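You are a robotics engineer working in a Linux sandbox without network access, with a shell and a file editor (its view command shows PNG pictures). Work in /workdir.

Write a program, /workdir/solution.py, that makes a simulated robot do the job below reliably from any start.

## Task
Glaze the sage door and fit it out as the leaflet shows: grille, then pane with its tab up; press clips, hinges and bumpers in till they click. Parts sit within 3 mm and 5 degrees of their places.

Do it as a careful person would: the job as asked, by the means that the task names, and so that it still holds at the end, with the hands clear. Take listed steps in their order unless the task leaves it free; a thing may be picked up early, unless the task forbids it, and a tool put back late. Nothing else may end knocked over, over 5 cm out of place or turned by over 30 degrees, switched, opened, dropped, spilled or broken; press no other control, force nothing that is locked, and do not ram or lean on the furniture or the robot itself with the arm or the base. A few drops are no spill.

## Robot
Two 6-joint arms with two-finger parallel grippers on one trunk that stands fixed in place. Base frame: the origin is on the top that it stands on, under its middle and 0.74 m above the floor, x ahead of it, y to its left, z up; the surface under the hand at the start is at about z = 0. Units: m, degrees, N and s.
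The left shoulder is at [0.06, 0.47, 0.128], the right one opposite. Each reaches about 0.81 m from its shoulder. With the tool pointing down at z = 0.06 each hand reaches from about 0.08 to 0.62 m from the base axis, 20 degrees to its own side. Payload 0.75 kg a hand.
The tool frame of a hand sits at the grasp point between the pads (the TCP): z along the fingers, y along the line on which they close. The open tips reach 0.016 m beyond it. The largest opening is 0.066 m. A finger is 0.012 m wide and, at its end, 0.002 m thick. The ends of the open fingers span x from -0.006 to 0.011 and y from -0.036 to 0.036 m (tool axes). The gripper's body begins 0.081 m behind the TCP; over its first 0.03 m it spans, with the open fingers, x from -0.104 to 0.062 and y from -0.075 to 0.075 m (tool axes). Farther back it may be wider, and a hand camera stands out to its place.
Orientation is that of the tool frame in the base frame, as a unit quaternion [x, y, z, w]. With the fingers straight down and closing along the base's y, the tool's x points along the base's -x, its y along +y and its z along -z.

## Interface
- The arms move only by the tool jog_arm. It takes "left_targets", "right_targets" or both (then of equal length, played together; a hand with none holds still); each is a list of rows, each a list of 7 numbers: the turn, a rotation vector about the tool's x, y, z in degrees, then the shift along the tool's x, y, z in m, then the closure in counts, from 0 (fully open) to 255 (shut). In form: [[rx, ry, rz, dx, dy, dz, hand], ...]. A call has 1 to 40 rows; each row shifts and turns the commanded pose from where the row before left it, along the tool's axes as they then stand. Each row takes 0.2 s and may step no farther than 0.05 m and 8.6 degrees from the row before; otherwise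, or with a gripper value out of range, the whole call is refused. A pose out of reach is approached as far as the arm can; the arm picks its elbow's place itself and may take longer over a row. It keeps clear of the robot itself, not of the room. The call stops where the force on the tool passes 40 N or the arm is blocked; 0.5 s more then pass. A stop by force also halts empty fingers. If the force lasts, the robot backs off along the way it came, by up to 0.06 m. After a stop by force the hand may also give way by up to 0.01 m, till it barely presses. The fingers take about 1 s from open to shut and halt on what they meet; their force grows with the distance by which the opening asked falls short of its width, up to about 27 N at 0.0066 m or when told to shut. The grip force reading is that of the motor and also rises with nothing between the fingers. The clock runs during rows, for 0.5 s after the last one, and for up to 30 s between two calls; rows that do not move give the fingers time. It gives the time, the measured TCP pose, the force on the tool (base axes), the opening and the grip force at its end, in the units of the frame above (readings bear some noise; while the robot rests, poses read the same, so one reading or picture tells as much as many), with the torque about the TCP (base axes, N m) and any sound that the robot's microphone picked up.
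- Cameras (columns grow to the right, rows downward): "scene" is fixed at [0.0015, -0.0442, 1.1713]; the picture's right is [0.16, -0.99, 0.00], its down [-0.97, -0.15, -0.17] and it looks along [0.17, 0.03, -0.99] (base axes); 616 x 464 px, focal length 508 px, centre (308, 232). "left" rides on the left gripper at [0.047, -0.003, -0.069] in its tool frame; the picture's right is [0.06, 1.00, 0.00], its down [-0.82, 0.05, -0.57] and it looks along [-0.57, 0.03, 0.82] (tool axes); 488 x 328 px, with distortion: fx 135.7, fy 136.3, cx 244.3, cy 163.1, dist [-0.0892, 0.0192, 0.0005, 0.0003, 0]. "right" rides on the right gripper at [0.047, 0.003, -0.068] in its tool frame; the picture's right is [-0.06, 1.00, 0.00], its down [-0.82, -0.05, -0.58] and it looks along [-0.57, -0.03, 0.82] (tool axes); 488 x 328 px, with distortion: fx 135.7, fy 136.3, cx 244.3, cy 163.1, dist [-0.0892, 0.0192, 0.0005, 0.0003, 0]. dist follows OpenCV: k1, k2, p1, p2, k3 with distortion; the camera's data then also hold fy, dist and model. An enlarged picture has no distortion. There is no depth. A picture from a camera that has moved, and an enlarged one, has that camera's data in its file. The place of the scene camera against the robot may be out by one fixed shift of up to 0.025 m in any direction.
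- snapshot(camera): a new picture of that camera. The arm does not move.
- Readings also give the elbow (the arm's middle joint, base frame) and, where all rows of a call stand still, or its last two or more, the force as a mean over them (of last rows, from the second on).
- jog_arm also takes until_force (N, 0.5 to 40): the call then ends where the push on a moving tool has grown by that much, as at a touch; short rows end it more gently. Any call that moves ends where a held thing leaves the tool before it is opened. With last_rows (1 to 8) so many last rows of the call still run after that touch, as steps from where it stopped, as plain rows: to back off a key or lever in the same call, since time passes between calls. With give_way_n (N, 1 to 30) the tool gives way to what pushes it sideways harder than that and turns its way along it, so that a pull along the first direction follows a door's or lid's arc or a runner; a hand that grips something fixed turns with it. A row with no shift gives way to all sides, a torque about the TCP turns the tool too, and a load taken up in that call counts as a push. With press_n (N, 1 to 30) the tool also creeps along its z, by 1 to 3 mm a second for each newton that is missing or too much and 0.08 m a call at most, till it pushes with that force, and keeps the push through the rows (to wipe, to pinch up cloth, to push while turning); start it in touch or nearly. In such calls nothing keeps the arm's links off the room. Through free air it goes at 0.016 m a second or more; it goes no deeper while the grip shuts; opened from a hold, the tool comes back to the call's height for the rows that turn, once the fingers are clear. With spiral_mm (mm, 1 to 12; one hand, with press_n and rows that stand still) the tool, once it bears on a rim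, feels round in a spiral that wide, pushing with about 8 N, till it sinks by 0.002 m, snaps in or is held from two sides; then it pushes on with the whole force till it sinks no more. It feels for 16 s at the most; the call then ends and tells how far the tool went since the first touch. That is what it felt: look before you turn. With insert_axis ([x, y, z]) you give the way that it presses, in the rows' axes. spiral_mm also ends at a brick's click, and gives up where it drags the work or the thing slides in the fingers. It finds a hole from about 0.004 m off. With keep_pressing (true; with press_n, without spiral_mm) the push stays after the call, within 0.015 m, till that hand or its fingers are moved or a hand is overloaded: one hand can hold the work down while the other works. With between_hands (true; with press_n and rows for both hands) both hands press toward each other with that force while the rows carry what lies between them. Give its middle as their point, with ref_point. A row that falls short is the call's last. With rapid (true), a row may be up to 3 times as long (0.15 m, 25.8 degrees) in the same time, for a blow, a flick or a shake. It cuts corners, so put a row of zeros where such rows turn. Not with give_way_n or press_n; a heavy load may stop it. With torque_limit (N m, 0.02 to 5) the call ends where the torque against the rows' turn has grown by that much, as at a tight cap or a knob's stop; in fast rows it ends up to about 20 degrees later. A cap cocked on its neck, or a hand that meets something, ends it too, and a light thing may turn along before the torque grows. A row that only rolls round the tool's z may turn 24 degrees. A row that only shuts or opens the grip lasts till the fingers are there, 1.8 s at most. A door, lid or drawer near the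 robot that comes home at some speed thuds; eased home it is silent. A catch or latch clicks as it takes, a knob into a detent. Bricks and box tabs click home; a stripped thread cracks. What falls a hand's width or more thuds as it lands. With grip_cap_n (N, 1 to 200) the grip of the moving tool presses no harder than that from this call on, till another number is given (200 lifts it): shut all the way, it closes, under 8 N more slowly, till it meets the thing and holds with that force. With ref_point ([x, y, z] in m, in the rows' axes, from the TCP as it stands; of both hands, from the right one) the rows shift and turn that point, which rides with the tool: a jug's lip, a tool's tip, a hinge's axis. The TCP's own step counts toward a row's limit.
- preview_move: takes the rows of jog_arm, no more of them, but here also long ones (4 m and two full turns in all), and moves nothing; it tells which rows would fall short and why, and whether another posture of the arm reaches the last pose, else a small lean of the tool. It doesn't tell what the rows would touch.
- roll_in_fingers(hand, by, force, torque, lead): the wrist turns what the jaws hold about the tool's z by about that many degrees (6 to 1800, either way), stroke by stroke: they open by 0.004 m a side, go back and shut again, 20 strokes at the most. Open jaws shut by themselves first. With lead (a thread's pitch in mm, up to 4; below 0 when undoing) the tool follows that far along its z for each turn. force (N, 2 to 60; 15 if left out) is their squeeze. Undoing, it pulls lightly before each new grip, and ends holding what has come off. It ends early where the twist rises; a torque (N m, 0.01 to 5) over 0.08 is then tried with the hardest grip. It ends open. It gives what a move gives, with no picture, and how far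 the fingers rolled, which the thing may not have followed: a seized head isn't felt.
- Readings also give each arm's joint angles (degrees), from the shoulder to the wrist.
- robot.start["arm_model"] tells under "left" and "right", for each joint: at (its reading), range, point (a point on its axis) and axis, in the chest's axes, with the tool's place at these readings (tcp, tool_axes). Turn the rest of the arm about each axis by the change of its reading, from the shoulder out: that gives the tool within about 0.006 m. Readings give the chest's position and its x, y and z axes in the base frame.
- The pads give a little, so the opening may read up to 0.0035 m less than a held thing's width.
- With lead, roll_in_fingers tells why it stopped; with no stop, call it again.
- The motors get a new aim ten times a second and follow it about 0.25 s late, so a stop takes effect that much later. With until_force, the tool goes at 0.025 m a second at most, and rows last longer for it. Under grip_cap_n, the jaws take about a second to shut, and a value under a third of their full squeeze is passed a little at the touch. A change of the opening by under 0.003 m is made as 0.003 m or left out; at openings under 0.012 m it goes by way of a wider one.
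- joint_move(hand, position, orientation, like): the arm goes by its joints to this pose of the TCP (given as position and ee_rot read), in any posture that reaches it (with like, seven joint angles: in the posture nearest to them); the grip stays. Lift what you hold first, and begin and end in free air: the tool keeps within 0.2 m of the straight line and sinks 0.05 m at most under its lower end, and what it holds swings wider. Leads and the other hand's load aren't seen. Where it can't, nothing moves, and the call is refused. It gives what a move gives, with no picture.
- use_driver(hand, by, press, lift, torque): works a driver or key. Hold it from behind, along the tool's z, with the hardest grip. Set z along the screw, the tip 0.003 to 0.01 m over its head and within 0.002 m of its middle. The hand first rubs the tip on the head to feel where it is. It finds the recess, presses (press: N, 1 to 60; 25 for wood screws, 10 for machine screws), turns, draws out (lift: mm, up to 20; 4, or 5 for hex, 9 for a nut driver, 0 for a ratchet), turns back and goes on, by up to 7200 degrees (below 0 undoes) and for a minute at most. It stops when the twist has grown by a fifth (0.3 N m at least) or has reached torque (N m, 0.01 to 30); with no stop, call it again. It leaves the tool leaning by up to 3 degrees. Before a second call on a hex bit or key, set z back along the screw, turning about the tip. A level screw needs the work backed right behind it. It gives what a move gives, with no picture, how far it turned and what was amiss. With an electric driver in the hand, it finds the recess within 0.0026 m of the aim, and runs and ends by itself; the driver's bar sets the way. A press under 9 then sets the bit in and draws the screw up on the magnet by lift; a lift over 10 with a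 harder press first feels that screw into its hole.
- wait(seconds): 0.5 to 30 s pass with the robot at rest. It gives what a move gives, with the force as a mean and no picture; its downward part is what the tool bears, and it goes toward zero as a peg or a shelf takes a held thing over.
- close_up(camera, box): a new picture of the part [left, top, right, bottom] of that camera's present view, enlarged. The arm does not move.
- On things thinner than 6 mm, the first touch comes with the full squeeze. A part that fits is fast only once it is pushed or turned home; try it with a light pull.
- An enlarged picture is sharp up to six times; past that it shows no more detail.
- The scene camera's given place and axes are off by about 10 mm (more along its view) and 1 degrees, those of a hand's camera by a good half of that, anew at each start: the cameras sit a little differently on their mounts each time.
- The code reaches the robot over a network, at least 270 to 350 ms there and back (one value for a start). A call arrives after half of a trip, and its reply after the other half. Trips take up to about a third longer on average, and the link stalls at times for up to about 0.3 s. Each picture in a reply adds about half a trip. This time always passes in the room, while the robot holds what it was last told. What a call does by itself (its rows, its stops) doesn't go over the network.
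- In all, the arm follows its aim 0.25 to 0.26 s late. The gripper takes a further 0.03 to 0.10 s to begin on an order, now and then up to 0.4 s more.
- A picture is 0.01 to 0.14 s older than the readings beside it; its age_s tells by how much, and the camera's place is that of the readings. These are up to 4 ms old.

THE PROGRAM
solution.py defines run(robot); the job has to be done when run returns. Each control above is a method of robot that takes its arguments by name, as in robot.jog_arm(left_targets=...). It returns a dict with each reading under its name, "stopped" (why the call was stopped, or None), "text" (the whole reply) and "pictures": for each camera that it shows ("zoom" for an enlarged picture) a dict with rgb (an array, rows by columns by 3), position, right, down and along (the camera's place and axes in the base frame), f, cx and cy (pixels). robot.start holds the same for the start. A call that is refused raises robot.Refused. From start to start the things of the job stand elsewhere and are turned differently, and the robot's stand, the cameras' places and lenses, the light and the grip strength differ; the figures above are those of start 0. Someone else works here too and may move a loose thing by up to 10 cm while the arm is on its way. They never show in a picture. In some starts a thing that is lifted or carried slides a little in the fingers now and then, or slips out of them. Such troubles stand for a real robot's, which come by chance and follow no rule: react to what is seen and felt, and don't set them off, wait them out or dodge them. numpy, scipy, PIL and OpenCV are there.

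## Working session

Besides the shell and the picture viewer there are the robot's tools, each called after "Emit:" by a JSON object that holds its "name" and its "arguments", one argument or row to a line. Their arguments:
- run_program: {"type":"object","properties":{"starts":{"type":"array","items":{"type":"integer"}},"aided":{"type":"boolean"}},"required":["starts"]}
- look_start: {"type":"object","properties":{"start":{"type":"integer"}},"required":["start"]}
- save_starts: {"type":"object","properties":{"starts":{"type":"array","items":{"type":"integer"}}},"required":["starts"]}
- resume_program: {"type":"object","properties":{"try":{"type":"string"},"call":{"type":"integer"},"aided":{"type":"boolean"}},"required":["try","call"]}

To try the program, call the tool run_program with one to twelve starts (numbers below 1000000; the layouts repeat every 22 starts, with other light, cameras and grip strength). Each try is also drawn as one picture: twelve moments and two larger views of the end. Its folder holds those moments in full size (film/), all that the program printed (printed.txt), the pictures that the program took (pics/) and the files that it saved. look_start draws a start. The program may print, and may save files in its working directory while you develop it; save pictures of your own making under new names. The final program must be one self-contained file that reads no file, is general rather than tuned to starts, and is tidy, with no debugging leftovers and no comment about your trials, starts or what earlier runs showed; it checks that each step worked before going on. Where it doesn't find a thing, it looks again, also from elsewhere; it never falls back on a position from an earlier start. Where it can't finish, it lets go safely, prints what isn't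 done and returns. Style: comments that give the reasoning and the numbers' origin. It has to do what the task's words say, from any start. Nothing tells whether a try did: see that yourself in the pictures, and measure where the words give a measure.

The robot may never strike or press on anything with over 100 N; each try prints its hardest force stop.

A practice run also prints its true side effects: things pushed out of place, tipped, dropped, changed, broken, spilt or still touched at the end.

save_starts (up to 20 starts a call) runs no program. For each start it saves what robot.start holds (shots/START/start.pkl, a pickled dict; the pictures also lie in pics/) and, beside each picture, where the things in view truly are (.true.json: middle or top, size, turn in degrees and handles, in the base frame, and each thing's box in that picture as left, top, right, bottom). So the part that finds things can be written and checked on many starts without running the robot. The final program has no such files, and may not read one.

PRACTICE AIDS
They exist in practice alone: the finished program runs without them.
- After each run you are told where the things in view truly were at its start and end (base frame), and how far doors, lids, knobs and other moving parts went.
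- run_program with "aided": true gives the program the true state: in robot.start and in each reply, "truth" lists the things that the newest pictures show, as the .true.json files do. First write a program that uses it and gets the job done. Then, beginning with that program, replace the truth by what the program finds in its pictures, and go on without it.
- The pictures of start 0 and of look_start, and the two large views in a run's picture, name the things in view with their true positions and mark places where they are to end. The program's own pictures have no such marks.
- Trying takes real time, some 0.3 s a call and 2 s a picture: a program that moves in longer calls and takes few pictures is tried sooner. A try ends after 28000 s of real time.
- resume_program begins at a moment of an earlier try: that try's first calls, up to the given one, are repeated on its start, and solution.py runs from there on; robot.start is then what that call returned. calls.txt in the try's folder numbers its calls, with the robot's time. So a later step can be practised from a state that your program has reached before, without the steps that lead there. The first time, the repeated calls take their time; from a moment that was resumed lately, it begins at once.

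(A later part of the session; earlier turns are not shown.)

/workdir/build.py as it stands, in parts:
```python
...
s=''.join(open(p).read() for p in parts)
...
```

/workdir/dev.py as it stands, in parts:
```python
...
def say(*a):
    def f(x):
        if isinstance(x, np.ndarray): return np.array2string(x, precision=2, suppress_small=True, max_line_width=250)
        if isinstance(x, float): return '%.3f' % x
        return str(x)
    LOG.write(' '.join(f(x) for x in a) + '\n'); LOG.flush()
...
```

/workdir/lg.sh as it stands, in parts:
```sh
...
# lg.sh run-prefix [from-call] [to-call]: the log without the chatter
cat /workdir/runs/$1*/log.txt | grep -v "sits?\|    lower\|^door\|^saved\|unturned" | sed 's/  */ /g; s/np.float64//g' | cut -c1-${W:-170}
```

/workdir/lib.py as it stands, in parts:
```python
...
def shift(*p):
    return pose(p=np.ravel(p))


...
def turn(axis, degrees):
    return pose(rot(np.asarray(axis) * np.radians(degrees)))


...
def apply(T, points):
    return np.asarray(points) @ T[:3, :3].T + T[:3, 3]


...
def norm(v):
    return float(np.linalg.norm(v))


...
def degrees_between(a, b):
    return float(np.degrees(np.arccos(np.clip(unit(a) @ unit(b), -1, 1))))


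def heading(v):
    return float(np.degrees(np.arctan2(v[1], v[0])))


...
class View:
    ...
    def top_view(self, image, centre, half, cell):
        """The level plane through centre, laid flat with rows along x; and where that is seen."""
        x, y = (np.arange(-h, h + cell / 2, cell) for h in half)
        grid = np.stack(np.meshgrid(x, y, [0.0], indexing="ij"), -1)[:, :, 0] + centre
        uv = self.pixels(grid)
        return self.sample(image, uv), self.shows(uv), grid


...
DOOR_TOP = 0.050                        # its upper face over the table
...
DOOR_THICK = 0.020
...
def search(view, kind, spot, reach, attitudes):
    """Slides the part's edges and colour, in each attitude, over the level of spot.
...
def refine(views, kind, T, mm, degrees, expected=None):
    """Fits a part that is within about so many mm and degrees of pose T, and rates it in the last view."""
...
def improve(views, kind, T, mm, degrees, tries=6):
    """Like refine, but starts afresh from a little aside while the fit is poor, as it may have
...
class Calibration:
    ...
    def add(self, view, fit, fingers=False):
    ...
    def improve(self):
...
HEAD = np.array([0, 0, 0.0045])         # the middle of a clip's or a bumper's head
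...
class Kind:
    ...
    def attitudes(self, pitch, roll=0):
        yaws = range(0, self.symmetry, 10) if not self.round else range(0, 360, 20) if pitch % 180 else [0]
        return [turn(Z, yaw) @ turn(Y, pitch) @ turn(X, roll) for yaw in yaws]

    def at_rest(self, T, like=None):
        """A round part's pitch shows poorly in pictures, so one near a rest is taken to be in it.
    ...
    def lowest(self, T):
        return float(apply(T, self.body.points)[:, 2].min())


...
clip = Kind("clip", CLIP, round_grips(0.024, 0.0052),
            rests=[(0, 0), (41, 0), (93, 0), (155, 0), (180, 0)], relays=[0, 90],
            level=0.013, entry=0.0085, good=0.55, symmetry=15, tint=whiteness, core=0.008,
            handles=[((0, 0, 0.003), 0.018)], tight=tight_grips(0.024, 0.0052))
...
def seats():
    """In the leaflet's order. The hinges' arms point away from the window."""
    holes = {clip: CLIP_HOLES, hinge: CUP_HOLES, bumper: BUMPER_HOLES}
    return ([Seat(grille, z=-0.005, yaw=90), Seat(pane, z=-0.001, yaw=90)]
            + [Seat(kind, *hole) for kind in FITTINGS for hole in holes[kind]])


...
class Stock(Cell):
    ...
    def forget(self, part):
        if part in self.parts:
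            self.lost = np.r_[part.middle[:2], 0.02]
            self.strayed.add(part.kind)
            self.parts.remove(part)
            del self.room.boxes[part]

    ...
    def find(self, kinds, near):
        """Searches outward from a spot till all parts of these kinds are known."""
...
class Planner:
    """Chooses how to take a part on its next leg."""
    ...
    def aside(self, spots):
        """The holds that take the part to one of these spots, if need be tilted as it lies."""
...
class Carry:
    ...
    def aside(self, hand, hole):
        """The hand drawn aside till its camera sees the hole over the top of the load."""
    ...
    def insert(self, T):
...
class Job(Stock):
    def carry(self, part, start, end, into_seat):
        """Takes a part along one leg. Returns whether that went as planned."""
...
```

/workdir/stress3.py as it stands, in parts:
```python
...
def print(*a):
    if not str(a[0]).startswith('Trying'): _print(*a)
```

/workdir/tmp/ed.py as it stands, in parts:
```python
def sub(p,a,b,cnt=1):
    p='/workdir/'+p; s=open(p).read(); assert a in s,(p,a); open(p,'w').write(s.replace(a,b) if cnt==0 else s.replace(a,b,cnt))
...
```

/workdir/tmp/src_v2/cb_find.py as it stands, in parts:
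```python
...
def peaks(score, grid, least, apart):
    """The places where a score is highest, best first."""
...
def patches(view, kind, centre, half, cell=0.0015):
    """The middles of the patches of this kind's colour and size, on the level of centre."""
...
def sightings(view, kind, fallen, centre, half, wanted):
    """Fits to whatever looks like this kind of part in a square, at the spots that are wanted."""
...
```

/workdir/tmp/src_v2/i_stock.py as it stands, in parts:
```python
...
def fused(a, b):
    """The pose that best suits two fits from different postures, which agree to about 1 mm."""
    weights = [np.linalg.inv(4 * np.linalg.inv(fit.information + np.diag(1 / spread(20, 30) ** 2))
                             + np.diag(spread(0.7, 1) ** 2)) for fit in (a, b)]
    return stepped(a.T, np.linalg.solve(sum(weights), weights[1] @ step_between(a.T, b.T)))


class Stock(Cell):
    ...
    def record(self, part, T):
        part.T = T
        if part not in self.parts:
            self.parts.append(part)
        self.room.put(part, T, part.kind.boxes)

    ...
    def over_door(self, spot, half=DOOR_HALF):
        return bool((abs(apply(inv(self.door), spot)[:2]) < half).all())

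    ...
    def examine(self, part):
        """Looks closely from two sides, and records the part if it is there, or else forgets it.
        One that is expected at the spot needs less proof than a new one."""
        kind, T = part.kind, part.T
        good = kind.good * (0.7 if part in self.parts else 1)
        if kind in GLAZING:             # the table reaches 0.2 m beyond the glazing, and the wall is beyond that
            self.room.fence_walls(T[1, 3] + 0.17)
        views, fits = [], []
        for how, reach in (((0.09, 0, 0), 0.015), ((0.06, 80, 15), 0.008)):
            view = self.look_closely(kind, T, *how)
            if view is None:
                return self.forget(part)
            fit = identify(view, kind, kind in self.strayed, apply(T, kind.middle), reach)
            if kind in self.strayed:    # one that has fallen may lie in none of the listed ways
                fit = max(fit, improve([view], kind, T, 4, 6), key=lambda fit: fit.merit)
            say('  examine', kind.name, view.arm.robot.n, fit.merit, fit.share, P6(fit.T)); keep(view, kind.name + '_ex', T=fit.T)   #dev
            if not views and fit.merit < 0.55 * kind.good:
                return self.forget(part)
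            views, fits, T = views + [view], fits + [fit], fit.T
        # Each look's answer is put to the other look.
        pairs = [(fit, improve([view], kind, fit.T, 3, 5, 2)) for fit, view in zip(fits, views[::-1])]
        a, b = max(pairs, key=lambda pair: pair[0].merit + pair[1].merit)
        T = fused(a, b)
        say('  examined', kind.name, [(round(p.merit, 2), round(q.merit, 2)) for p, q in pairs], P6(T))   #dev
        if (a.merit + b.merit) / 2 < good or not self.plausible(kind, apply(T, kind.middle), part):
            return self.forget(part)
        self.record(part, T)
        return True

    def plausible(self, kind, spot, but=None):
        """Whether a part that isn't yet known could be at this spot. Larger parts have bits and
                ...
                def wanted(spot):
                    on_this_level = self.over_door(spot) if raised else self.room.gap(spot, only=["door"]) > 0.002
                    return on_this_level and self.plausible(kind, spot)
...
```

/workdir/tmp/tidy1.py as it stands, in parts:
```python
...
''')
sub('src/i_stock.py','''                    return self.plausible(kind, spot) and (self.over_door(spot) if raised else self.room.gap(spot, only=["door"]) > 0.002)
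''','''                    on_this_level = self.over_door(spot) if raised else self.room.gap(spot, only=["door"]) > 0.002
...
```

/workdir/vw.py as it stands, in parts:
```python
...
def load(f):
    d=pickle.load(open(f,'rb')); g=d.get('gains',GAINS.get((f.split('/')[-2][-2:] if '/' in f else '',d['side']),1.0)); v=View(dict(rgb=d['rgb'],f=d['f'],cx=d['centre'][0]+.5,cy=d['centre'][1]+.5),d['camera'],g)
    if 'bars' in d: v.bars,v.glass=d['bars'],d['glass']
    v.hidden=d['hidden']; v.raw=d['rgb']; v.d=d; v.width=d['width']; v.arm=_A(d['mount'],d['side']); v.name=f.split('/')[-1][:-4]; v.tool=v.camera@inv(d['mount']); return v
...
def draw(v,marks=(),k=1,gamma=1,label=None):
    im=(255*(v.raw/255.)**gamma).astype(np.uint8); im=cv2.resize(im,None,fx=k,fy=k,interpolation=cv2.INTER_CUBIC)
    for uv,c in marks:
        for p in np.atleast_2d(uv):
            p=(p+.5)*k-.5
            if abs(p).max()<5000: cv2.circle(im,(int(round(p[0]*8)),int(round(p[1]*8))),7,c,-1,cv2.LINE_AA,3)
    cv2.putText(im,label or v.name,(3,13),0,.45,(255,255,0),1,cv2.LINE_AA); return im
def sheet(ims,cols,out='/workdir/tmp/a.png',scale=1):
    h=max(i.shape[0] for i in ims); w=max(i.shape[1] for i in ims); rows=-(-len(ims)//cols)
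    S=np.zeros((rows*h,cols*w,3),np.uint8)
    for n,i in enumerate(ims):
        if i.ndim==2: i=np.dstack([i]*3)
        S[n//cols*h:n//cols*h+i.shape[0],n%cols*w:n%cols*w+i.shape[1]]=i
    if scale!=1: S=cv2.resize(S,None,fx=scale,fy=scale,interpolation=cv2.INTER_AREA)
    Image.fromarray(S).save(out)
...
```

```bash
cd /workdir && grep -n "" runs/049_start217*/log.txt | sed 's/  */ /g; s/np.float64//g' | cut -c1-190 | awk '/LEG bumper left 748/{f=1} f{print; n++} n>40{exit}'; cat src/cb_find.py; cat tmp/t_a.py; cat tmp/off.py
```

```text
549:LEG bumper left 748 costs 0.106 0.106 [ 184.5 117.6 56.1 -177. 92. -177. ] tilts [13, 13] w 0.013 to [316.4 120.7 55.6 45.1 92. 45.1] False
550: approach 751 0.698 0.871 [ 0.31 0.55 0.91 0.05 -0.31 1.15]
551: approach 753 0.648 0.759 [-0.34 0.09 0.15 -0.13 0.89 -0.1 ]
552: lower 757 0.000 -0.939 [ 0.6 -1.5 0.1]
553: round it 757 [ 0.44 -0.06 1.04 -0.26 -0.21 0.12] [ 0.6 -1.5 0.1]
554: gripped 758 11.500 [ 0.53 -0.05 1.06 -0.16 -0.31 0.24]
555: in hand 760 0.660 0.745 [ 1.17 -0.05 0.49 -1.36 -0.33 -0.07] w 11.500
556: unturned 0.628 0.681 [ 0.87 -0.06 0.41 -1.45 0. 0. ]
557: unturned 0.579 0.587 [ 0.89 -0.15 0.39 -0. 0. 0. ]
558: in hand 762 0.734 0.745 [-0.06 0.11 0.32 -1.43 0.1 0. ] w 11.500
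559: unturned 0.734 0.745 [-0.01 0.1 0.34 -1.43 0. -0. ]
560: unturned 0.673 0.630 [-0.02 0.01 0.34 -0. 0. 0. ]
561: lower 764 0.000 0.683 [-2.1 2.7 1. ]
562: put 764 [-0.34 -0.06 -0.56 0.08 0.06 -0.02]
563: examine bumper 768 0.000 0.000 [328. 110.1 52.8 0.1 1.7 152.9]
564:scan 770 [0.32 0.12 0.02] []
565:scan 772 [0.28 0.12 0.01] []
566:scan 774 [0.46 0.12 0.01] []
567:scan 776 [0.28 0.3 0.01] []
568:scan 779 [ 0.28 -0.06 0.01] []
569:scan 782 [0.1 0.12 0.01] []
570:scan 784 [0.46 0.3 0.01] []
571:scan 787 [ 0.46 -0.06 0.01] []
572:scan 790 [0.1 0.3 0.01] []
573:scan 793 [ 0.1 -0.06 0.01] []
574:scan 796 [0.28 0.48 0.01] []
575:scan 798 [ 0.28 -0.24 0.01] []
576:scan 801 [0.46 0.48 0.01] []
577:scan 803 [ 0.46 -0.24 0.01] []
578:scan 806 [0.1 0.48 0.01] []
579:scan 808 [ 0.1 -0.24 0.01] []
580:scan 811 [0.32 0.12 0.02] []
581:scan 813 [0.28 0.12 0.01] []
582:scan 815 [0.46 0.12 0.01] []
583:scan 817 [0.28 0.3 0.01] []
584:scan 820 [ 0.28 -0.06 0.01] []
585:scan 823 [0.1 0.12 0.01] []
586:scan 825 [0.46 0.3 0.01] []
587:scan 828 [ 0.46 -0.06 0.01] []
588:scan 831 [0.1 0.3 0.01] []
589:scan 834 [ 0.1 -0.06 0.01] []


# ---------------------------------------------------------------- finding parts
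# Colour tests run from 0 to 100. They go by ratios, as the light varies.

def greyness(view):
    """0 to 1: neither as warm as wood, as cold as the table nor as green as the door."""
    r, g, b = cv2.split(np.log(cv2.GaussianBlur(view.rgb, (0, 0), 0.8) + 10))
    return ramp(abs(r - b - 0.1), 0.33, 0.18) * ramp(g - r, 0.04, 0.005)


def lightness(view):
    light = view.rgb.max(2)
    return light / np.median(light[view.hidden == 0])


def whiteness(view):
    """The glass looks grey too, but a clip is half as light again."""
    light = lightness(view)
    glass = np.median(light[view.glass]) if view.glass.mean() > 0.02 else 0
    return 100 * greyness(view) * ramp(light / max(1, 1.35 * glass), 0.7, 1.05)


def blackness(view):
    return 100 * np.maximum(greyness(view) * ramp(lightness(view), 0.75, 0.55), ramp(lightness(view), 0.3, 0.2))


def blueness(view):
    """The pane's tab is a far deeper blue than the table."""
    r, g, b = cv2.split(np.log(view.rgb + 10))
    return 100 * ramp(b - (r + g) / 2, 0.35, 0.6)


def steeliness(view):
    """Steel mirrors what is round it, so this only counts against full wood, table and door colours."""
    r, g, b = cv2.split(np.log(cv2.GaussianBlur(view.rgb, (0, 0), 0.8) + 10))
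    not_green = np.maximum(ramp(g - r, 0.02, -0.01), ramp(g - b, 0.2, 0.1))
    return 70 * ramp(r - b, 0.55, 0.42) * ramp(b - r, 0.2, 0.08) * not_green


def edge_directions(image, blur):
    """Each pixel's edge direction as a vector of twice its angle; 1 long on a clear edge."""
    dx, dy = (cv2.Sobel(np.log(image + 20), cv2.CV_32F, *order) / 8 for order in ((0, 1), (1, 0)))
    doubled = np.dstack([(dx * dx - dy * dy).sum(2), 2 * (dx * dy).sum(2)])
    return cv2.GaussianBlur(doubled / ((dx * dx + dy * dy).sum(2, keepdims=True) + 0.003), (0, 0), blur)


def search(view, kind, spot, reach, attitudes):
    """Slides the part's edges and colour, in each attitude, over the level of spot.
    Returns the best score and pose."""
    eye = view.camera[:3, 3]
    cell = max(kind.radius / (16 if kind.round else 24), 1.2 * norm(eye - spot) / view.f)
    size = int(1.3 * kind.radius / cell) + 2
    half = [round(reach / cell + size) * cell] * 2
    flat, seen, grid = view.top_view(view.rgb, spot, half, cell)
    tint = view.top_view(kind.tint(view), spot, half, cell)[0] / 100 - 0.5 if kind.tint else 0 * seen
    image = (np.dstack([edge_directions(flat, 1.2), tint]) * seen[..., None]).astype(np.float32)

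    def cells(points, T):
        rays = apply(T, points) - eye
        return (eye - spot + rays * (spot[2] - eye[2]) / rays[:, 2:])[:, :2] / cell + size
    found = []
    for attitude in attitudes:
        T = shift(spot) @ attitude @ shift(-kind.middle)
        edges = kind.shape.edges(apply(inv(T), eye))
        at = cells(edges[:, :3], T)
        angle = 2 * np.arctan2(*(cells(edges[:, :3] + 1e-4 * edges[:, 3:], T) - at).T[::-1])
        pattern = np.zeros((2 * size + 1, 2 * size + 1, 3), np.float32)
        for corners in kind.shape.corners if kind.tint else []:
            hull = cv2.convexHull(cells(corners, T)[:, ::-1].round().astype(np.int32))
            cv2.fillConvexPoly(pattern, hull, (0, 0, 0.4))
        i, j = np.clip(at.round().astype(int), 0, 2 * size).T
        pattern[i, j, :2] = -np.c_[np.cos(angle), np.sin(angle)]
        score = cv2.matchTemplate(image, pattern, cv2.TM_CCORR) / norm(pattern)
        i, j = np.unravel_index(score.argmax(), score.shape)
        found.append((float(score[i, j]), shift(grid[i + size, j + size] - spot) @ T))
    return max(found, key=lambda item: item[0])


def peaks(score, grid, least, apart):
    """The places where a score is highest, best first."""
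    found = []
    while score.max() > least:
        found.append(grid[np.unravel_index(score.argmax(), score.shape)])
        score = np.where(np.linalg.norm(grid - found[-1], axis=-1) < apart, 0, score)
    return found


def patches(view, kind, centre, half, cell=0.0015):
    """The middles of the patches of this kind's colour and size, on the level of centre."""
    flat, seen, grid = view.top_view(np.dstack([kind.tint(view) / 100, view.bars]), centre, (half, half), cell)
    tint, seen = flat[..., 0], seen * (flat[..., 1] == 0).astype(float)
    core = kind.core / cell
    x = np.arange(-int(3 * core), int(3 * core) + 1)
    far = np.hypot(*np.meshgrid(x, x)) / core
    discs = [disc / disc.sum() for disc in (far < 1, (far > 2.2) & (far < 3))]
    inner, outer = (cv2.filter2D(tint * seen, -1, disc) / np.maximum(cv2.filter2D(seen, -1, disc), 0.5)
                    for disc in discs)
    return peaks(inner - 1.5 * outer, grid, 0.4, 2.2 * kind.core)


def refine(views, kind, T, mm, degrees, expected=None):
    """Fits a part that is within about so many mm and degrees of pose T, and rates it in the last view."""
    view = views[-1]
    per_mm = view.f / norm(view.camera[:3, 3] - T[:3, 3]) / 1000
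    first = np.clip(per_mm * np.max(mm), 3, 16)
    reaches = np.geomspace(first, 1.5, int(np.log(first / 1.5) / 0.35) + 2)
    fit = fit_edges(views, kind.shape.edges, T, spread(mm, degrees), reaches, expected=expected)
    fit.merit = fit.share * (1 if fit.T[2, 2] > 0.7 else 0.85)  # on its side, a hinge fits any straight edge a little
    if kind.round and fit.count:
        fit.merit = (fit.share + likeness(view, kind, fit.T, per_mm)) / 2
    return fit


def likeness(view, kind, T, per_mm):
    """Up to 1 if a plain part's outline holds all of its colour, and edges within it show where
    it has them and nowhere else. That tells a clip that stands from one that is upside down."""
    def grown(mask, mm):
        return cv2.dilate(mask.astype(np.uint8), np.ones((2 * round(mm * per_mm) + 1,) * 2)) > 0
    inside, seen = kind.shape.mask(view, T) > 0, view.hidden == 0
    near = grown(inside, 3) & seen & (inside | ~view.bars)
    tint = kind.tint(view)[near] / 100
    filled = np.minimum(tint, inside[near]).sum() / (np.maximum(tint, inside[near]).sum() + 1)
    uv = view.pixels(kind.shape.edges(apply(inv(T), view.camera[:3, 3]))[:, :3], T)
    edges = np.zeros_like(inside)
    edges[tuple(uv[view.shows(uv)].round().astype(int).T[::-1])] = True
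    busy = np.hypot(*np.gradient(cv2.GaussianBlur(view.rgb.mean(2), (0, 0), 1))) * per_mm > 8
    stray = (busy & seen & ~grown(edges | ~inside, 1.2)).sum() / ((inside & seen).sum() + 1)
    missing = (edges & ~grown(busy, 0.6)).sum() / (edges.sum() + 1)
    return filled - min(0.4, 6 * stray) - 0.7 * missing


def improve(views, kind, T, mm, degrees, tries=6):
    """Like refine, but starts afresh from a little aside while the fit is poor, as it may have
    settled on a neighbouring edge or a shadow."""
    best = refine(views, kind, T, mm, degrees)
    for jitter in np.random.default_rng(0).normal(size=(tries, 6)):
        if best.merit > 0.7:
            break
        start = stepped(best.T, 0.6 * jitter * spread(mm, degrees))
        best = max(best, refine(views, kind, start, mm, degrees), key=lambda fit: fit.merit)
    return best


def identify(view, kind, fallen, spot, reach, tries=6):
    """The best fit of such a part within reach of spot, however it may lie."""
    def doubt(T):
        return (2 + 8 * norm(T[:2, 2]), 2, 9) if kind.round else kind.lean
    mm = max(4, 100 * kind.radius)
    best = None
    for rest in kind.rests + kind.tumbles * fallen:
        T = search(view, kind, spot, reach, kind.attitudes(*rest))[1]
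        fit = refine([view], kind, T, mm, doubt(T))
        best = fit if best is None or fit.merit > best.merit else best
        if best.merit > 0.8:
            break
    return max(best, improve([view], kind, best.T, mm, doubt(best.T), tries), key=lambda fit: fit.merit)


def sightings(view, kind, fallen, centre, half, wanted):
    """Fits to whatever looks like this kind of part in a square, at the spots that are wanted."""
    if kind.core:
        spots = [spot for spot in patches(view, kind, centre, half) if wanted(spot)][:10]
    else:
        # Too shiny or too thin for a patch. Each tile is searched as it looks from the camera.
        count = round(half / kind.radius)
        tiles = (np.mgrid[:count, :count, :1].reshape(3, -1).T * 2 + (1 - count, 1 - count, 0)) * half / count
        scores, places = [0.0], [centre]
        for tile, rest in itertools.product(tiles, kind.rests[:1] + kind.tumbles * fallen):
            score, T = search(view, kind, centre + tile, half / count, kind.attitudes(*rest))
            if score > 2 and wanted(apply(T, kind.middle)):
                scores.append(score / 10 + refine([view], kind, T, 5, kind.lean).merit)
                places.append(apply(T, kind.middle))
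        spots = peaks(np.array(scores), np.array(places), 0, 0.3 * kind.radius)[:2]
    fits = [identify(view, kind, fallen, spot, 0.3 * kind.radius, 0 if kind.round else 2) for spot in spots]
    for fit in fits:                    # a glimpse at the picture's edge proves less
        fit.merit *= 0.4 + 0.6 * view.shows(view.pixels(kind.shape.points, fit.T)).mean()
    return fits
import sys; sys.path.insert(0,'/workdir')
from vw import *
ims=[]
for f in sys.argv[1:]:
    f=glob.glob('runs/'+f)[0]; v=load(f); kind=globals()[f.split('/')[-1].split('_')[1]]; T=v.d['T']
    ims.append(draw(v,[(v.pixels(kind.shape.edges(apply(inv(T),v.camera[:3,3]))[::3,:3],T),(255,0,0))],gamma=.7))
sheet(ims,3,scale=.8)
import sys,re; sys.path.insert(0,'/workdir')
from vw import *
import lib
class R:
    class Refused(Exception): pass
def state(name):
    S=pickle.load(open(name,'rb')); r=R(); r.start=S['start']; cell=Job(r)
    for a,d in zip(cell.arms,S['arms']): vars(a).update(d)
    cell.calibration.door=S['door']; cell.fence_door(); cell.room.boxes['leaflet']=S['leaflet']
    for k,T,i in S['parts']:
        p=Part(getattr(lib,k),T); cell.record(p,T)
        if i is not None: p.seat=cell.seats[i]; p.seat.part=p
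    return cell
def last(run): return sorted(glob.glob('/workdir/runs/%s/state*.pkl'%run),key=lambda f:int(re.findall(r'state(\d+)',f)[0]))[-1]
def P6(T): return np.r_[T[:3,3]*1e3, heading(T[:3,0]), degrees_between(T[:3,2],Z), heading(T[:3,2])].round(1)
```

```bash
cd /workdir && cat vw.py; python3 - <<'E'
import sys; sys.path.insert(0,'/workdir')
from vw import *
ims=[]
for n in ['v762_bumper_ih','v768_bumper_ex','v770_scan','v772_scan','v811_scan','v813_scan']:
    v=load(glob.glob('runs/049_start217*/'+n+'.pkl')[0]); ims.append(draw(v,[],gamma=.7))
sheet(ims,3,scale=.9)
E
```

```text
import pickle,glob,sys; sys.path[:0]=['/workdir']
from lib import *
from PIL import Image,ImageDraw
np.set_printoptions(precision=2,suppress=True,linewidth=200)
import os
GAINS=pickle.load(open('/workdir/tmp/gains.pkl','rb')) if os.path.exists('/workdir/tmp/gains.pkl') else {}
class _A:
    def __init__(s,m,side): s.m=m; s.side=side
    def mount(s): return s.m
def load(f):
    d=pickle.load(open(f,'rb')); g=d.get('gains',GAINS.get((f.split('/')[-2][-2:] if '/' in f else '',d['side']),1.0)); v=View(dict(rgb=d['rgb'],f=d['f'],cx=d['centre'][0]+.5,cy=d['centre'][1]+.5),d['camera'],g)
    if 'bars' in d: v.bars,v.glass=d['bars'],d['glass']
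    v.hidden=d['hidden']; v.raw=d['rgb']; v.d=d; v.width=d['width']; v.arm=_A(d['mount'],d['side']); v.name=f.split('/')[-1][:-4]; v.tool=v.camera@inv(d['mount']); return v
def loads(pat): return [load(f) for f in sorted(glob.glob(pat))]
def draw(v,marks=(),k=1,gamma=1,label=None):
    im=(255*(v.raw/255.)**gamma).astype(np.uint8); im=cv2.resize(im,None,fx=k,fy=k,interpolation=cv2.INTER_CUBIC)
    for uv,c in marks:
        for p in np.atleast_2d(uv):
            p=(p+.5)*k-.5
            if abs(p).max()<5000: cv2.circle(im,(int(round(p[0]*8)),int(round(p[1]*8))),7,c,-1,cv2.LINE_AA,3)
    cv2.putText(im,label or v.name,(3,13),0,.45,(255,255,0),1,cv2.LINE_AA); return im
def sheet(ims,cols,out='/workdir/tmp/a.png',scale=1):
    h=max(i.shape[0] for i in ims); w=max(i.shape[1] for i in ims); rows=-(-len(ims)//cols)
    S=np.zeros((rows*h,cols*w,3),np.uint8)
    for n,i in enumerate(ims):
        if i.ndim==2: i=np.dstack([i]*3)
        S[n//cols*h:n//cols*h+i.shape[0],n%cols*w:n%cols*w+i.shape[1]]=i
    if scale!=1: S=cv2.resize(S,None,fx=scale,fy=scale,interpolation=cv2.INTER_AREA)
    Image.fromarray(S).save(out)
if __name__=='__main__':
    sheet([draw(v,gamma=float(sys.argv[4]) if len(sys.argv)>4 else 1) for v in loads(sys.argv[1])],int(sys.argv[2]),scale=float(sys.argv[3]) if len(sys.argv)>3 else 1)
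def rect(v,T,xr,yr,k=4,gamma=1,grid=10):
    """plane z=0 of pose T; x to the right, y down; k px per mm"""
    x,y=np.meshgrid(np.arange(xr[0],xr[1],1/k),np.arange(yr[0],yr[1],1/k)); uv=v.pixels(np.dstack([x,y,0*x])/1000,T).astype(np.float32)
    im=cv2.remap((255*(v.raw/255.)**gamma).astype(np.uint8),uv[...,0],uv[...,1],cv2.INTER_CUBIC); o=im.copy()
    for a in range(-(-xr[0]//grid)*grid,xr[1],grid): cv2.line(o,(int((a-xr[0])*k),0),(int((a-xr[0])*k),9999),(255,0,0) if a==0 else (0,255,255),1); cv2.putText(im,str(a),(int((a-xr[0])*k)+1,10),0,.3,(255,255,0)); cv2.putText(o,str(a),(int((a-xr[0])*k)+1,10),0,.3,(255,255,0))
    for a in range(-(-yr[0]//grid)*grid,yr[1],grid): cv2.line(o,(0,int((a-yr[0])*k)),(9999,int((a-yr[0])*k)),(255,0,0) if a==0 else (0,255,255),1); cv2.putText(im,str(a),(0,int((a-yr[0])*k)),0,.3,(255,255,0)); cv2.putText(o,str(a),(0,int((a-yr[0])*k)),0,.3,(255,255,0))
    return cv2.addWeighted(im,.7,o,.3,0)
def tri(pairs):
    A=np.zeros((3,3)); b=np.zeros(3); rays=[]
    for v,p in pairs:
        d=unit(v.camera[:3,:3]@np.r_[(np.array(p)-v.centre)/v.f,1]); M=np.eye(3)-np.outer(d,d); A+=M; b+=M@v.camera[:3,3]
    P=np.linalg.solve(A,b); return P,[round(norm(v.pixels(P)-p),1) for v,p in pairs]
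```

View /workdir/tmp/a.png

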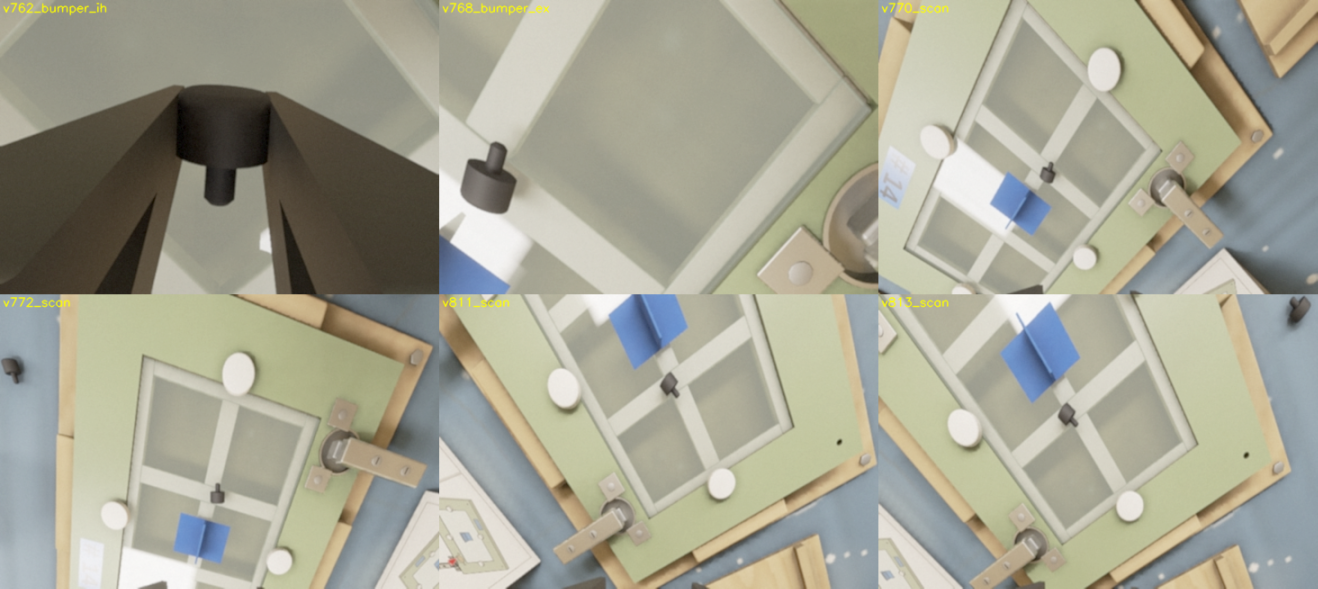

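```bash
cd /workdir && ls runs/049_start217*/ | grep "^v3[4-9]" | tr '\n' ' '; python3 tmp/t_a.py '049_start217*/v34[89]_clip_ap*' '049_start217*/v35[0-4]_clip_ex*' '049_start217*/v35[5-9]_clip_ex*' '049_start217*/v369_clip_ih*' '049_start217*/v59[5-9]_clip_ex*' '049_start217*/v60[0-2]_clip_ex*' ; grep -n "def persist" -A22 src/*.py; grep -n "" runs/049_start217*/log.txt | sed 's/  */ /g; s/np.float64//g' | cut -c1-190 | awk '/LEG clip right 346/{f=1} f{print; n++} n>16{exit}'
```

```text
v348_clip_ap.pkl v352_clip_ex.pkl v354_scan.pkl v356_clip_ex.pkl v358_clip_ex.pkl v360_clip_ap.pkl v362_clip_ap.pkl v369_clip_ih.pkl v376_clip_ex.pkl v378_clip_ex.pkl v380_clip_ap.pkl v382_clip_ap.pkl v389_clip_ih.pkl v396_clip_ex.pkl v398_clip_ex.pkl src/g_cell.py:32:    def persist(self, what, step, *arguments, until=None):
src/g_cell.py-33-        """Repeats a step till it runs without trouble, or till the given test says that it is done."""
src/g_cell.py-34-        for _ in range(24):
src/g_cell.py-35-            try:
src/g_cell.py-36-                if not (until and until()):
src/g_cell.py-37-                    step(*arguments)
src/g_cell.py-38-                if not until or until():
src/g_cell.py-39-                    return
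src/g_cell.py-40-            except Trouble as trouble:
src/g_cell.py-41-                print(f"Trying again, as {trouble}.")
src/g_cell.py-42-                say('TROUBLE', self.left.robot.n, trouble)   #dev
src/g_cell.py-43-        raise DeadEnd(f"{what} fails again and again")
src/g_cell.py-44-
src/g_cell.py-45-    def park(self, arm, ahead=0.34):
src/g_cell.py-46-        arm.travel(hand_pose((ahead, arm.shoulder[1], 0.22), 0))
src/g_cell.py-47-
src/g_cell.py-48-    def parked(self, arm):
src/g_cell.py-49-        return abs(arm.pose[1, 3] - arm.shoulder[1]) < 0.04 and arm.pose[2, 3] > 0.2
src/g_cell.py-50-
src/g_cell.py-51-    def use(self, arm):
src/g_cell.py-52-        """Clears the other arm out of this one's way."""
src/g_cell.py-53-        for other in self.arms:
src/g_cell.py-54-            if other is not arm and not self.parked(other):
252:LEG clip right 346 costs 0.562 0.562 [ 101.3 -157.2 8.4 -30. 0. 0. ] tilts [30, 30] w 0.024 to [202.6 45.1 50. -45. 0. 0. ] True
253: approach 348 0.000 0.000 [0. 0. 0. 0. 0. 0.]
254:TROUBLE 348 the clip isn't where it was
255: examine clip 352 0.000 0.000 [ 85.9 -172.4 8.4 -160. 41. -160. ]
256:scan 354 [ 0.1 -0.16 0.02] [('clip', (0.59), 52, -91, 9), ('clip', (0.36), 141, -138, 10)]
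257: examine clip 356 0.640 0.906 [ 50.5 -89.4 2.2 2. 3.9 8.2]
258: examine clip 358 0.533 0.861 [ 51.4 -89.6 1.7 10.9 1.2 -7.4]
259: examined clip [((0.64), (0.52)), ((0.53), (0.63))] [ 50.8 -89.5 1.6 10.1 2.2 3.5]
260: sits? clip [-151.99 -134.35 -48.42 0.06 2.25 10.04] 4.953
261:LEG clip right 358 costs 2.680 0.766 [ 51. -89.4 1.6 150. 0. 0. ] tilts [35, 35] w 0.024 to [202.6 45.1 50. 120. 0. 0. ] True
262: approach 360 0.504 0.800 [ 0.01 0.25 -0.75 -0.16 -1.67 3.12]
263: approach 362 0.442 0.722 [-0.17 -0.13 -0. 0.01 -1.01 0.19]
264: lower 366 0.000 -0.839 [ 0.6 0.2 -0.1]
265: round it 366 [-0.06 -0.81 1.05 0.11 0.13 0.33] [ 0.6 0.2 -0.1]
266: gripped 367 22.200 [-0.05 -0.84 0.92 0.12 0.1 0.35]
267: in hand 369 0.289 0.509 [ 3.37 -0.23 -1.66 -0.33 -1.76 0. ] w 22.200
268:TROUBLE 369 the clip isn't in the fingers as it wasTraceback (most recent call last):
  File "/workdir/tmp/t_a.py", line 5, in <module>
    f=glob.glob('runs/'+f)[0]; v=load(f); kind=globals()[f.split('/')[-1].split('_')[1]]; T=v.d['T']
      ~~~~~~~~~~~~~~~~~~~~^^^
IndexError: list index out of range
```

View /workdir/tmp/a.png

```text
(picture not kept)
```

```bash
cd /workdir && python3 tmp/t_a.py '049_start217*/v356_clip_ex*' '049_start217*/v358_clip_ex*' '049_start217*/v362_clip_ap*' '049_start217*/v369_clip_ih*' '049_start217*/v600_clip_ex*' '049_start217*/v602_clip_ex*'; cat src/ca_shapes.py | grep -n "CLIP\|BUMPER"
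```

```text
81:CLIP = Shape(rod(12, (0, 9), (0, 1.1)), rod(2.6, (-8.5, 0), (0.5, 0)))
82:BUMPER = Shape(rod(6.5, (0, 8.9), (0, 1.5)), rod(2.2, (-7, 0), (0.8, 0)))
```

View /workdir/tmp/a.png

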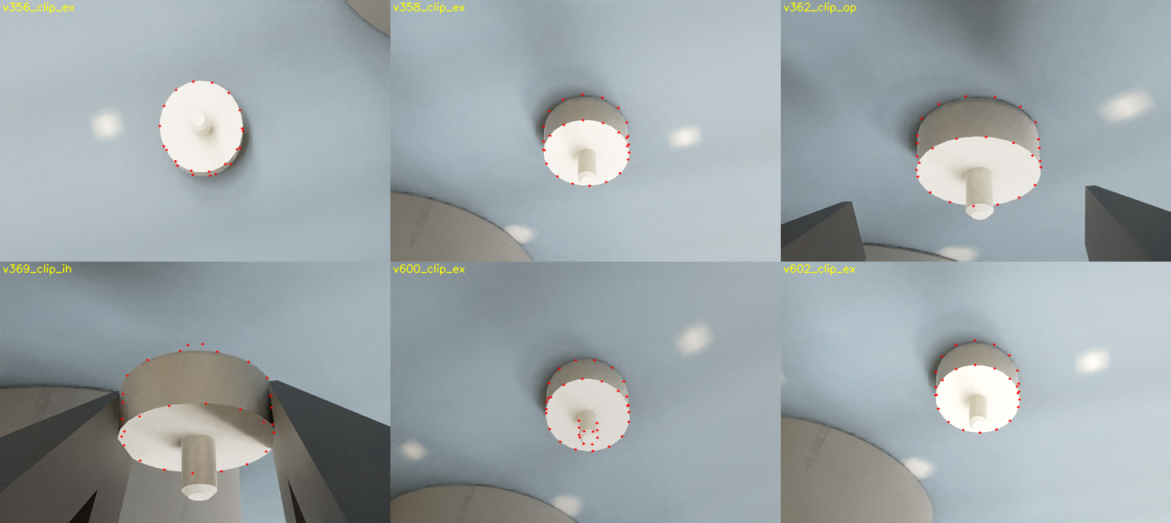

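```bash
cd /workdir && cat > tmp/t_up.py <<'E'
import sys; sys.path.insert(0,'/workdir')
from vw import *
def P6(T): return np.r_[T[:3,3]*1e3, degrees_between(T[:3,2],Z), heading(T[:3,2])].round(1)
for f in sorted(glob.glob('runs/049_start217*/v*_clip_ex.pkl'))[6:16]:
    v=load(f); T=v.d['T']; spot=apply(T,clip.middle); out=[]
    for rest in [(0,0),(180,0),(155,0)]:
        T0=search(v,clip,spot,0.008,clip.attitudes(*rest))[1]
        fit=refine([v],clip,T0,4,(2+8*norm(T0[:2,2]),2,9)); f2=improve([v],clip,fit.T,4,(2,2,9))
        out.append('%s m %.2f s %.2f (%.2f) low %.1f'%(rest[0],fit.merit,fit.share,f2.merit,clip.lowest(fit.T)*1e3))
    print(v.name,' | '.join(out))
E
python3 tmp/t_up.py
```

```text
v101_clip_ex 0 m 0.78 s 0.78 (0.78) low 0.1 | 180 m 0.65 s 0.69 (0.68) low 7.3 | 155 m 0.39 s 0.30 (0.43) low -1.9
v103_clip_ex 0 m 0.70 s 0.80 (0.72) low -0.1 | 180 m 0.46 s 0.64 (0.52) low 7.6 | 155 m 0.16 s 0.22 (0.18) low -2.9
v352_clip_ex 0 m 0.00 s 0.00 (0.00) low 0.0 | 180 m 0.00 s 0.00 (0.00) low 0.0 | 155 m 0.00 s 0.00 (0.00) low -4.1
v356_clip_ex 0 m 0.61 s 0.84 (0.64) low -6.3 | 180 m 0.54 s 0.75 (0.55) low 0.1 | 155 m 0.54 s 0.51 (0.59) low -4.9
v358_clip_ex 0 m 0.52 s 0.84 (0.54) low -6.7 | 180 m 0.50 s 0.77 (0.52) low -0.4 | 155 m 0.11 s 0.23 (0.16) low -9.2
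v376_clip_ex 0 m 0.61 s 0.84 (0.64) low -6.5 | 180 m 0.55 s 0.77 (0.56) low 0.2 | 155 m 0.52 s 0.49 (0.58) low -5.4
v378_clip_ex 0 m 0.49 s 0.80 (0.51) low -6.1 | 180 m 0.51 s 0.80 (0.50) low -0.2 | 155 m 0.12 s 0.15 (0.16) low -4.5
v396_clip_ex 0 m 0.61 s 0.84 (0.64) low -6.6 | 180 m 0.55 s 0.74 (0.56) low 0.0 | 155 m 0.56 s 0.50 (0.54) low -5.3
v398_clip_ex 0 m 0.50 s 0.81 (0.52) low -6.7 | 180 m 0.50 s 0.79 (0.51) low -0.6 | 155 m 0.14 s 0.25 (0.15) low -8.6
v416_clip_ex 0 m 0.61 s 0.86 (0.63) low -6.8 | 180 m 0.56 s 0.75 (0.57) low -0.2 | 155 m 0.51 s 0.40 (0.54) low -6.2
```

```bash
cd /workdir && cp -r src tmp/src_v3 && python3 - <<'E'
import sys; sys.path.insert(0,'tmp')
from ed import *
sub('src/cb_find.py','''    """The middles of the patches of this kind's colour and size, on the level of centre."""
    flat, seen, grid = view.top_view(np.dstack([kind.tint(view) / 100, view.bars]), centre, (half, half), cell)
    tint, seen = flat[..., 0], seen * (flat[..., 1] == 0).astype(float)
    core = kind.core / cell
    x = np.arange(-int(3 * core), int(3 * core) + 1)
    far = np.hypot(*np.meshgrid(x, x)) / core
    discs = [disc / disc.sum() for disc in (far < 1, (far > 2.2) & (far < 3))]
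    inner, outer = (cv2.filter2D(tint * seen, -1, disc) / np.maximum(cv2.filter2D(seen, -1, disc), 0.5)
                    for disc in discs)
    return peaks(inner - 1.5 * outer, grid, 0.4, 2.2 * kind.core)
''','''    """The middles of the patches of this kind's colour and size, on the level of centre.
    The grille's bars are as white as a clip, so the patches in front of them come in a second list."""
    flat, seen, grid = view.top_view(np.dstack([kind.tint(view) / 100, view.bars]), centre, (half, half), cell)
    tint, bars = flat[..., 0], flat[..., 1] > 0
    core = kind.core / cell
    x = np.arange(-int(3 * core), int(3 * core) + 1)
    far = np.hypot(*np.meshgrid(x, x)) / core

    def mean(disc, where):
        disc, where = disc / disc.sum(), where.astype(float)
        return cv2.filter2D(tint * where, -1, disc) / np.maximum(cv2.filter2D(where, -1, disc), 0.5)
    outer = mean((far > 2.2) & (far < 3), seen * ~bars)
    return [peaks(inner - 1.5 * outer, grid, 0.4, 2.2 * kind.core)
            for inner in (mean(far < 1, seen * ~bars), mean(far < 1, seen) * bars)]
''')
sub('src/cb_find.py','''        spots = [spot for spot in patches(view, kind, centre, half) if wanted(spot)][:10]
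''','''        spots = [spot for found in patches(view, kind, centre, half) for spot in list(filter(wanted, found))[:10]]
''')
sub('src/i_stock.py','''        self.record(part, T)
        return True

''','''        if kind.round and self.sunk(kind, T):           # seen from above, a stem hardly shows against its head
            upside_down = T @ shift(HEAD) @ turn(Y, 180) @ shift(-HEAD)
            T = fused(*[refine([view], kind, upside_down, 3, 2) for view in views])
            say('  flipped', P6(T))   #dev
        self.record(part, T)
        return True

    def sunk(self, kind, T):
        """Whether a round part that stands at T would have its stem in the table or the door, with no hole there."""
        level = DOOR_TOP * (self.over_door(T[:3, 3]) and T[2, 3] > DOOR_TOP - DOOR_THICK)
        return (degrees_between(T[:3, 2], Z) < 12 and kind.lowest(T) < level - 0.004
                and all(norm((self.door @ seat.T - T)[:2, 3]) > 0.006 for seat in self.seats))

''')
E
python3 build.py && grep -n "def top_view" -A16 src/*.py && grep -n "DOOR_TOP\b.*=\|DOOR_THICK\b.*=" src/*.py | head -3
cat > tmp/t_bars.py <<'E'
import sys,time; sys.path.insert(0,'/workdir')
from vw import *
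fs=[f for f in sorted(glob.glob('runs/'+sys.argv[1]+'/v*_scan.pkl'))]
n=0
for f in fs:
    v=load(f)
    if not v.bars.any(): continue
    at=v.d['at']; out=[]
    for kind in (bumper,clip):
        t=time.process_time()
        centre=np.r_[at[:2],kind.level+.044]
        fits=sightings(v,kind,True,centre,.14,lambda s:True)
        out.append((kind.name,len(fits),round(time.process_time()-t,1),[(round(float(x.merit),2),*(x.T[:2,3]*1e3).round().astype(int).tolist()) for x in fits if x.merit>.33]))
    print(v.name,out); n+=1
    if n>=int(sys.argv[2]): break
E
python3 tmp/t_bars.py '049_start217*' 14
```

```text
src/b_fit.py:48:    def top_view(self, image, centre, half, cell):
src/b_fit.py-49-        """The level plane through centre, laid flat with rows along x; and where that is seen."""
src/b_fit.py-50-        x, y = (np.arange(-h, h + cell / 2, cell) for h in half)
src/b_fit.py-51-        grid = np.stack(np.meshgrid(x, y, [0.0], indexing="ij"), -1)[:, :, 0] + centre
src/b_fit.py-52-        uv = self.pixels(grid)
src/b_fit.py-53-        return self.sample(image, uv), self.shows(uv), grid
src/b_fit.py-54-
src/b_fit.py-55-
src/b_fit.py-56-def line(a, b, gap=0.003):
src/b_fit.py-57-    """Points along an edge, each with the edge's direction: rows of 6 numbers."""
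src/b_fit.py-58-    a, b = np.array(a, float), np.array(b, float)
src/b_fit.py-59-    count = max(2, round(norm(b - a) / gap))
src/b_fit.py-60-    share = (np.arange(count)[:, None] + 0.5) / count
src/b_fit.py-61-    return np.hstack([a + share * (b - a), np.tile(unit(b - a), (count, 1))])
src/b_fit.py-62-
src/b_fit.py-63-
src/b_fit.py-64-def ring(centre, radius, count):
src/c_door.py:6:DOOR_TOP = 0.050                        # its upper face over the table
src/c_door.py:8:DOOR_THICK = 0.020
v354_scan [('bumper', 2, 0.5, []), ('clip', 6, 1.3, [])]
v770_scan [('bumper', 1, 0.2, [(0.62, 287, 87)]), ('clip', 10, 2.1, [])]
v772_scan [('bumper', 1, 0.2, [(0.61, 286, 90)]), ('clip', 11, 2.2, [])]
v774_scan [('bumper', 1, 0.2, [(0.35, 592, 114)]), ('clip', 5, 1.0, [(0.43, 596, 125)])]
v776_scan [('bumper', 2, 0.4, []), ('clip', 1, 0.2, [])]
v779_scan [('bumper', 0, 0.0, []), ('clip', 10, 2.1, [])]
v782_scan [('bumper', 3, 0.6, []), ('clip', 3, 0.6, [])]
v784_scan [('bumper', 1, 0.2, []), ('clip', 1, 0.2, [])]
v787_scan [('bumper', 3, 0.6, [(0.45, 595, -30)]), ('clip', 4, 0.9, [])]
v793_scan [('bumper', 4, 0.8, []), ('clip', 9, 1.8, [])]
v811_scan [('bumper', 1, 0.2, [(0.65, 286, 90)]), ('clip', 11, 2.2, [])]
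v813_scan [('bumper', 1, 0.2, [(0.67, 286, 90)]), ('clip', 10, 2.1, [])]
v815_scan [('bumper', 3, 0.7, [(0.36, 572, 129)]), ('clip', 5, 1.1, [])]
v820_scan [('bumper', 1, 0.2, [(0.5, 287, 84)]), ('clip', 10, 2.1, [])]
```

```bash
cd /workdir && cat > tmp/t_up.py <<'E'
import sys; sys.path.insert(0,'/workdir')
from vw import *
def P6(T): return np.r_[T[:3,3]*1e3, degrees_between(T[:3,2],Z), heading(T[:3,2])].round(1)
for a,b in ((356,358),(376,378),(396,398),(416,418)):
    vs=[load(glob.glob('runs/049_start217*/v%d_clip_ex.pkl'%n)[0]) for n in (a,b)]
    T=vs[1].d['T']; U=T @ shift(HEAD) @ turn(Y, 180) @ shift(-HEAD)
    fits=[refine([v],clip,U,3,2) for v in vs]; print(P6(T),clip.lowest(T),[round(f.merit,2) for f in fits],P6(fused(*fits)),P6(clip.at_rest(fused(*fits))))
E
python3 tmp/t_up.py; cat expr.py; cat stress3.py; cat build.py; grep -h "examined \(clip\|bumper\)" runs/04[5-9]*/log.txt | sed 's/np.float64//g; s/.*\] *\[\([^]]*\)\]$/\1/' | awk '$5<12 {print int($3+0.5)}' | sort -n | uniq -c | tr '\n' ';'
```

```text
[ 51.4 -89.6   1.7   1.2  -7.4] -0.00671106145091173 [np.float64(0.56), np.float64(0.52)] [  50.4  -89.3    9.   179.2 -163.1] [ 50.3 -89.3   9.  180.    0. ]
[ 49.9 -89.1   8.4 179.4 179.9] -0.000360257284743622 [np.float64(0.6), np.float64(0.48)] [ 50.7 -89.4   1.4   2.1   3.5] [ 50.9 -89.4   1.4   0.    0. ]
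[ 51.1 -87.9   1.6   1.3  -9.1] -0.006764379538965474 [np.float64(0.54), np.float64(0.51)] [  50.   -87.8    8.9  179.2 -167.1] [ 49.9 -87.8   8.9 180.    0. ]
[ 49.7 -87.    1.1   1.5 -16. ] -0.00728227005611227 [np.float64(0.56), np.float64(0.49)] [  49.   -87.     8.8  179.1 -168.7] [ 49.  -87.    8.8 180.    0. ]
RESUME = None
LATER = False
def run(robot):
    robot = Spy(robot); t0 = time.process_time()
    job = load_state(robot, RESUME) if RESUME else Job(robot)
    if RESUME and LATER:
        for a in job.arms: a.note(robot.r.start); a.command, a.doubt, a.load = a.read, 9.0, a.load[:0]
        job.strayed.update(FITTINGS)
    try:
        job.work()
    except Exception:
        say(traceback.format_exc()); print(traceback.format_exc()[-300:])
    try:
        for arm in job.arms: job.park(arm)
    except Exception:
        say(traceback.format_exc())
    left = [seat.kind.name for seat in job.seats if not seat.part]
    print("Not in place: " + ", ".join(left) if left else "All parts are in place.", robot.n, 'calls', round(time.process_time() - t0), 's cpu')
# ---- many dropped clips and bumpers
DROPS.update(grille=0, pane=0, hinge=1, clip=3, bumper=4)
def _pick3(s):
    _pick(s); r = s.arm.robot; r.cap = 4200
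    if not hasattr(Spy, 'rng'): Spy.rng = random.Random(int(abs(r.start['right_position'][0]) * 1e4))
    if DROPS[s.kind.name] and Spy.rng.random() < (.7 if s.kind is bumper else .5):
        DROPS[s.kind.name] -= 1; Spy.drop = Spy.rng.random()
Carry.pick = _pick3
_persist = Job.persist
def _persist3(s, what, step, *a, until=None):
    try: return _persist(s, what, step, *a, until=until)
    except DeadEnd as e:
        if not what.startswith('fitting'): raise
        seat = a[0]; say('GIVEN UP', seat.kind.name, e); print('GIVEN UP', seat.kind.name, e); save_state(s)
        free = [p for p in s.parts if p.kind is seat.kind and not p.seat]
        if s.missing(seat.kind):
            p = Part(seat.kind, shift(2, 2, 0)); s.record(p, p.T)
        else: p = free[0]
        seat.part, p.seat = p, seat
Job.persist = _persist3
_print = print
def print(*a):
    if not str(a[0]).startswith('Trying'): _print(*a)
import sys,glob
parts=sorted(glob.glob('src/*.py'))
s=''.join(open(p).read() for p in parts)
clean=''.join(l for l in s.splitlines(True) if not l.rstrip().endswith('#dev'))
open('lib.py','w').write(clean)
if len(sys.argv)>1:
    for extra in sys.argv[1:]: s+='\n\n'+open(extra).read()
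else: s=clean
open('solution.py','w').write(s)
compile(s,'solution.py','exec')
      3 1;      9 2;     44 8;     46 9;      2 10;     15 17;     20 18;      1 56;     11 57;      3 58;      1 59;
```

```bash
cd /workdir && grep -n "GRILLE *=" -B3 -A6 src/ca_shapes.py; cat > stress4.py <<'E'
# ---- parts put on the bars and forgotten
_advance = Job.advance
_done = set()
def _advance4(s, seat):
    s.left.robot.cap = 4200
    i = s.seats.index(seat)
    if seat.kind.round and i not in _done and i in (2, 3, 4, 8):
        _done.add(i)
        spot = {2: (0, .042, -.001), 3: (0, -.08, -.001), 4: (.04, -.04, -.001), 8: (0, -.043, -.001)}[i]
        s.find([seat.kind], s.lost)
        plans = [(*Planner(s, p).aside([spot]), p) for p in s.parts if p.kind is seat.kind and not p.seat]
        cost, start, end, part = min(plans, key=lambda p: p[0])
        say('BARS', i, cost)
        if cost < 30:
            s.carry(part, start, end, False); s.forget(part); print('on bars', seat.kind.name, P6(end.T))
            return
    return _advance(s, seat)
Job.advance = _advance4
E
cp expr.py tmp/expr_.py && python3 build.py dev.py tmp/expr_.py stress4.py
```

```text
73-
74-# All measured in close-ups from several sides, in mm. The origin of a fitting lies in the face
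75-# that meets the door, with its stem or cup along -z; that of grille and pane in their upper face.
76:GRILLE = Shape(*[box((-117, 117), (y - w, y + w), (-8, 0)) for y, w in ((-67.5, 4.5), (0, 7), (67.5, 4.5))],
77-               *[box((x - w, x + w), (-72, 72), (-8, 0))
78-                 for x, w in ((-112.5, 4.5), (-37.7, 7), (37.7, 7), (112.5, 4.5))])
79-TAB = Shape(box((-18, 18), (-24, 24), (0, 0.2)), box((-18, 18), (-0.8, 0.8), (0, 26)))
80-PANE = Shape(box((-117, 117), (-72, 72), (-4, 0)), *TAB.solids)
81-CLIP = Shape(rod(12, (0, 9), (0, 1.1)), rod(2.6, (-8.5, 0), (0.5, 0)))
82-BUMPER = Shape(rod(6.5, (0, 8.9), (0, 1.5)), rod(2.2, (-7, 0), (0.8, 0)))
```

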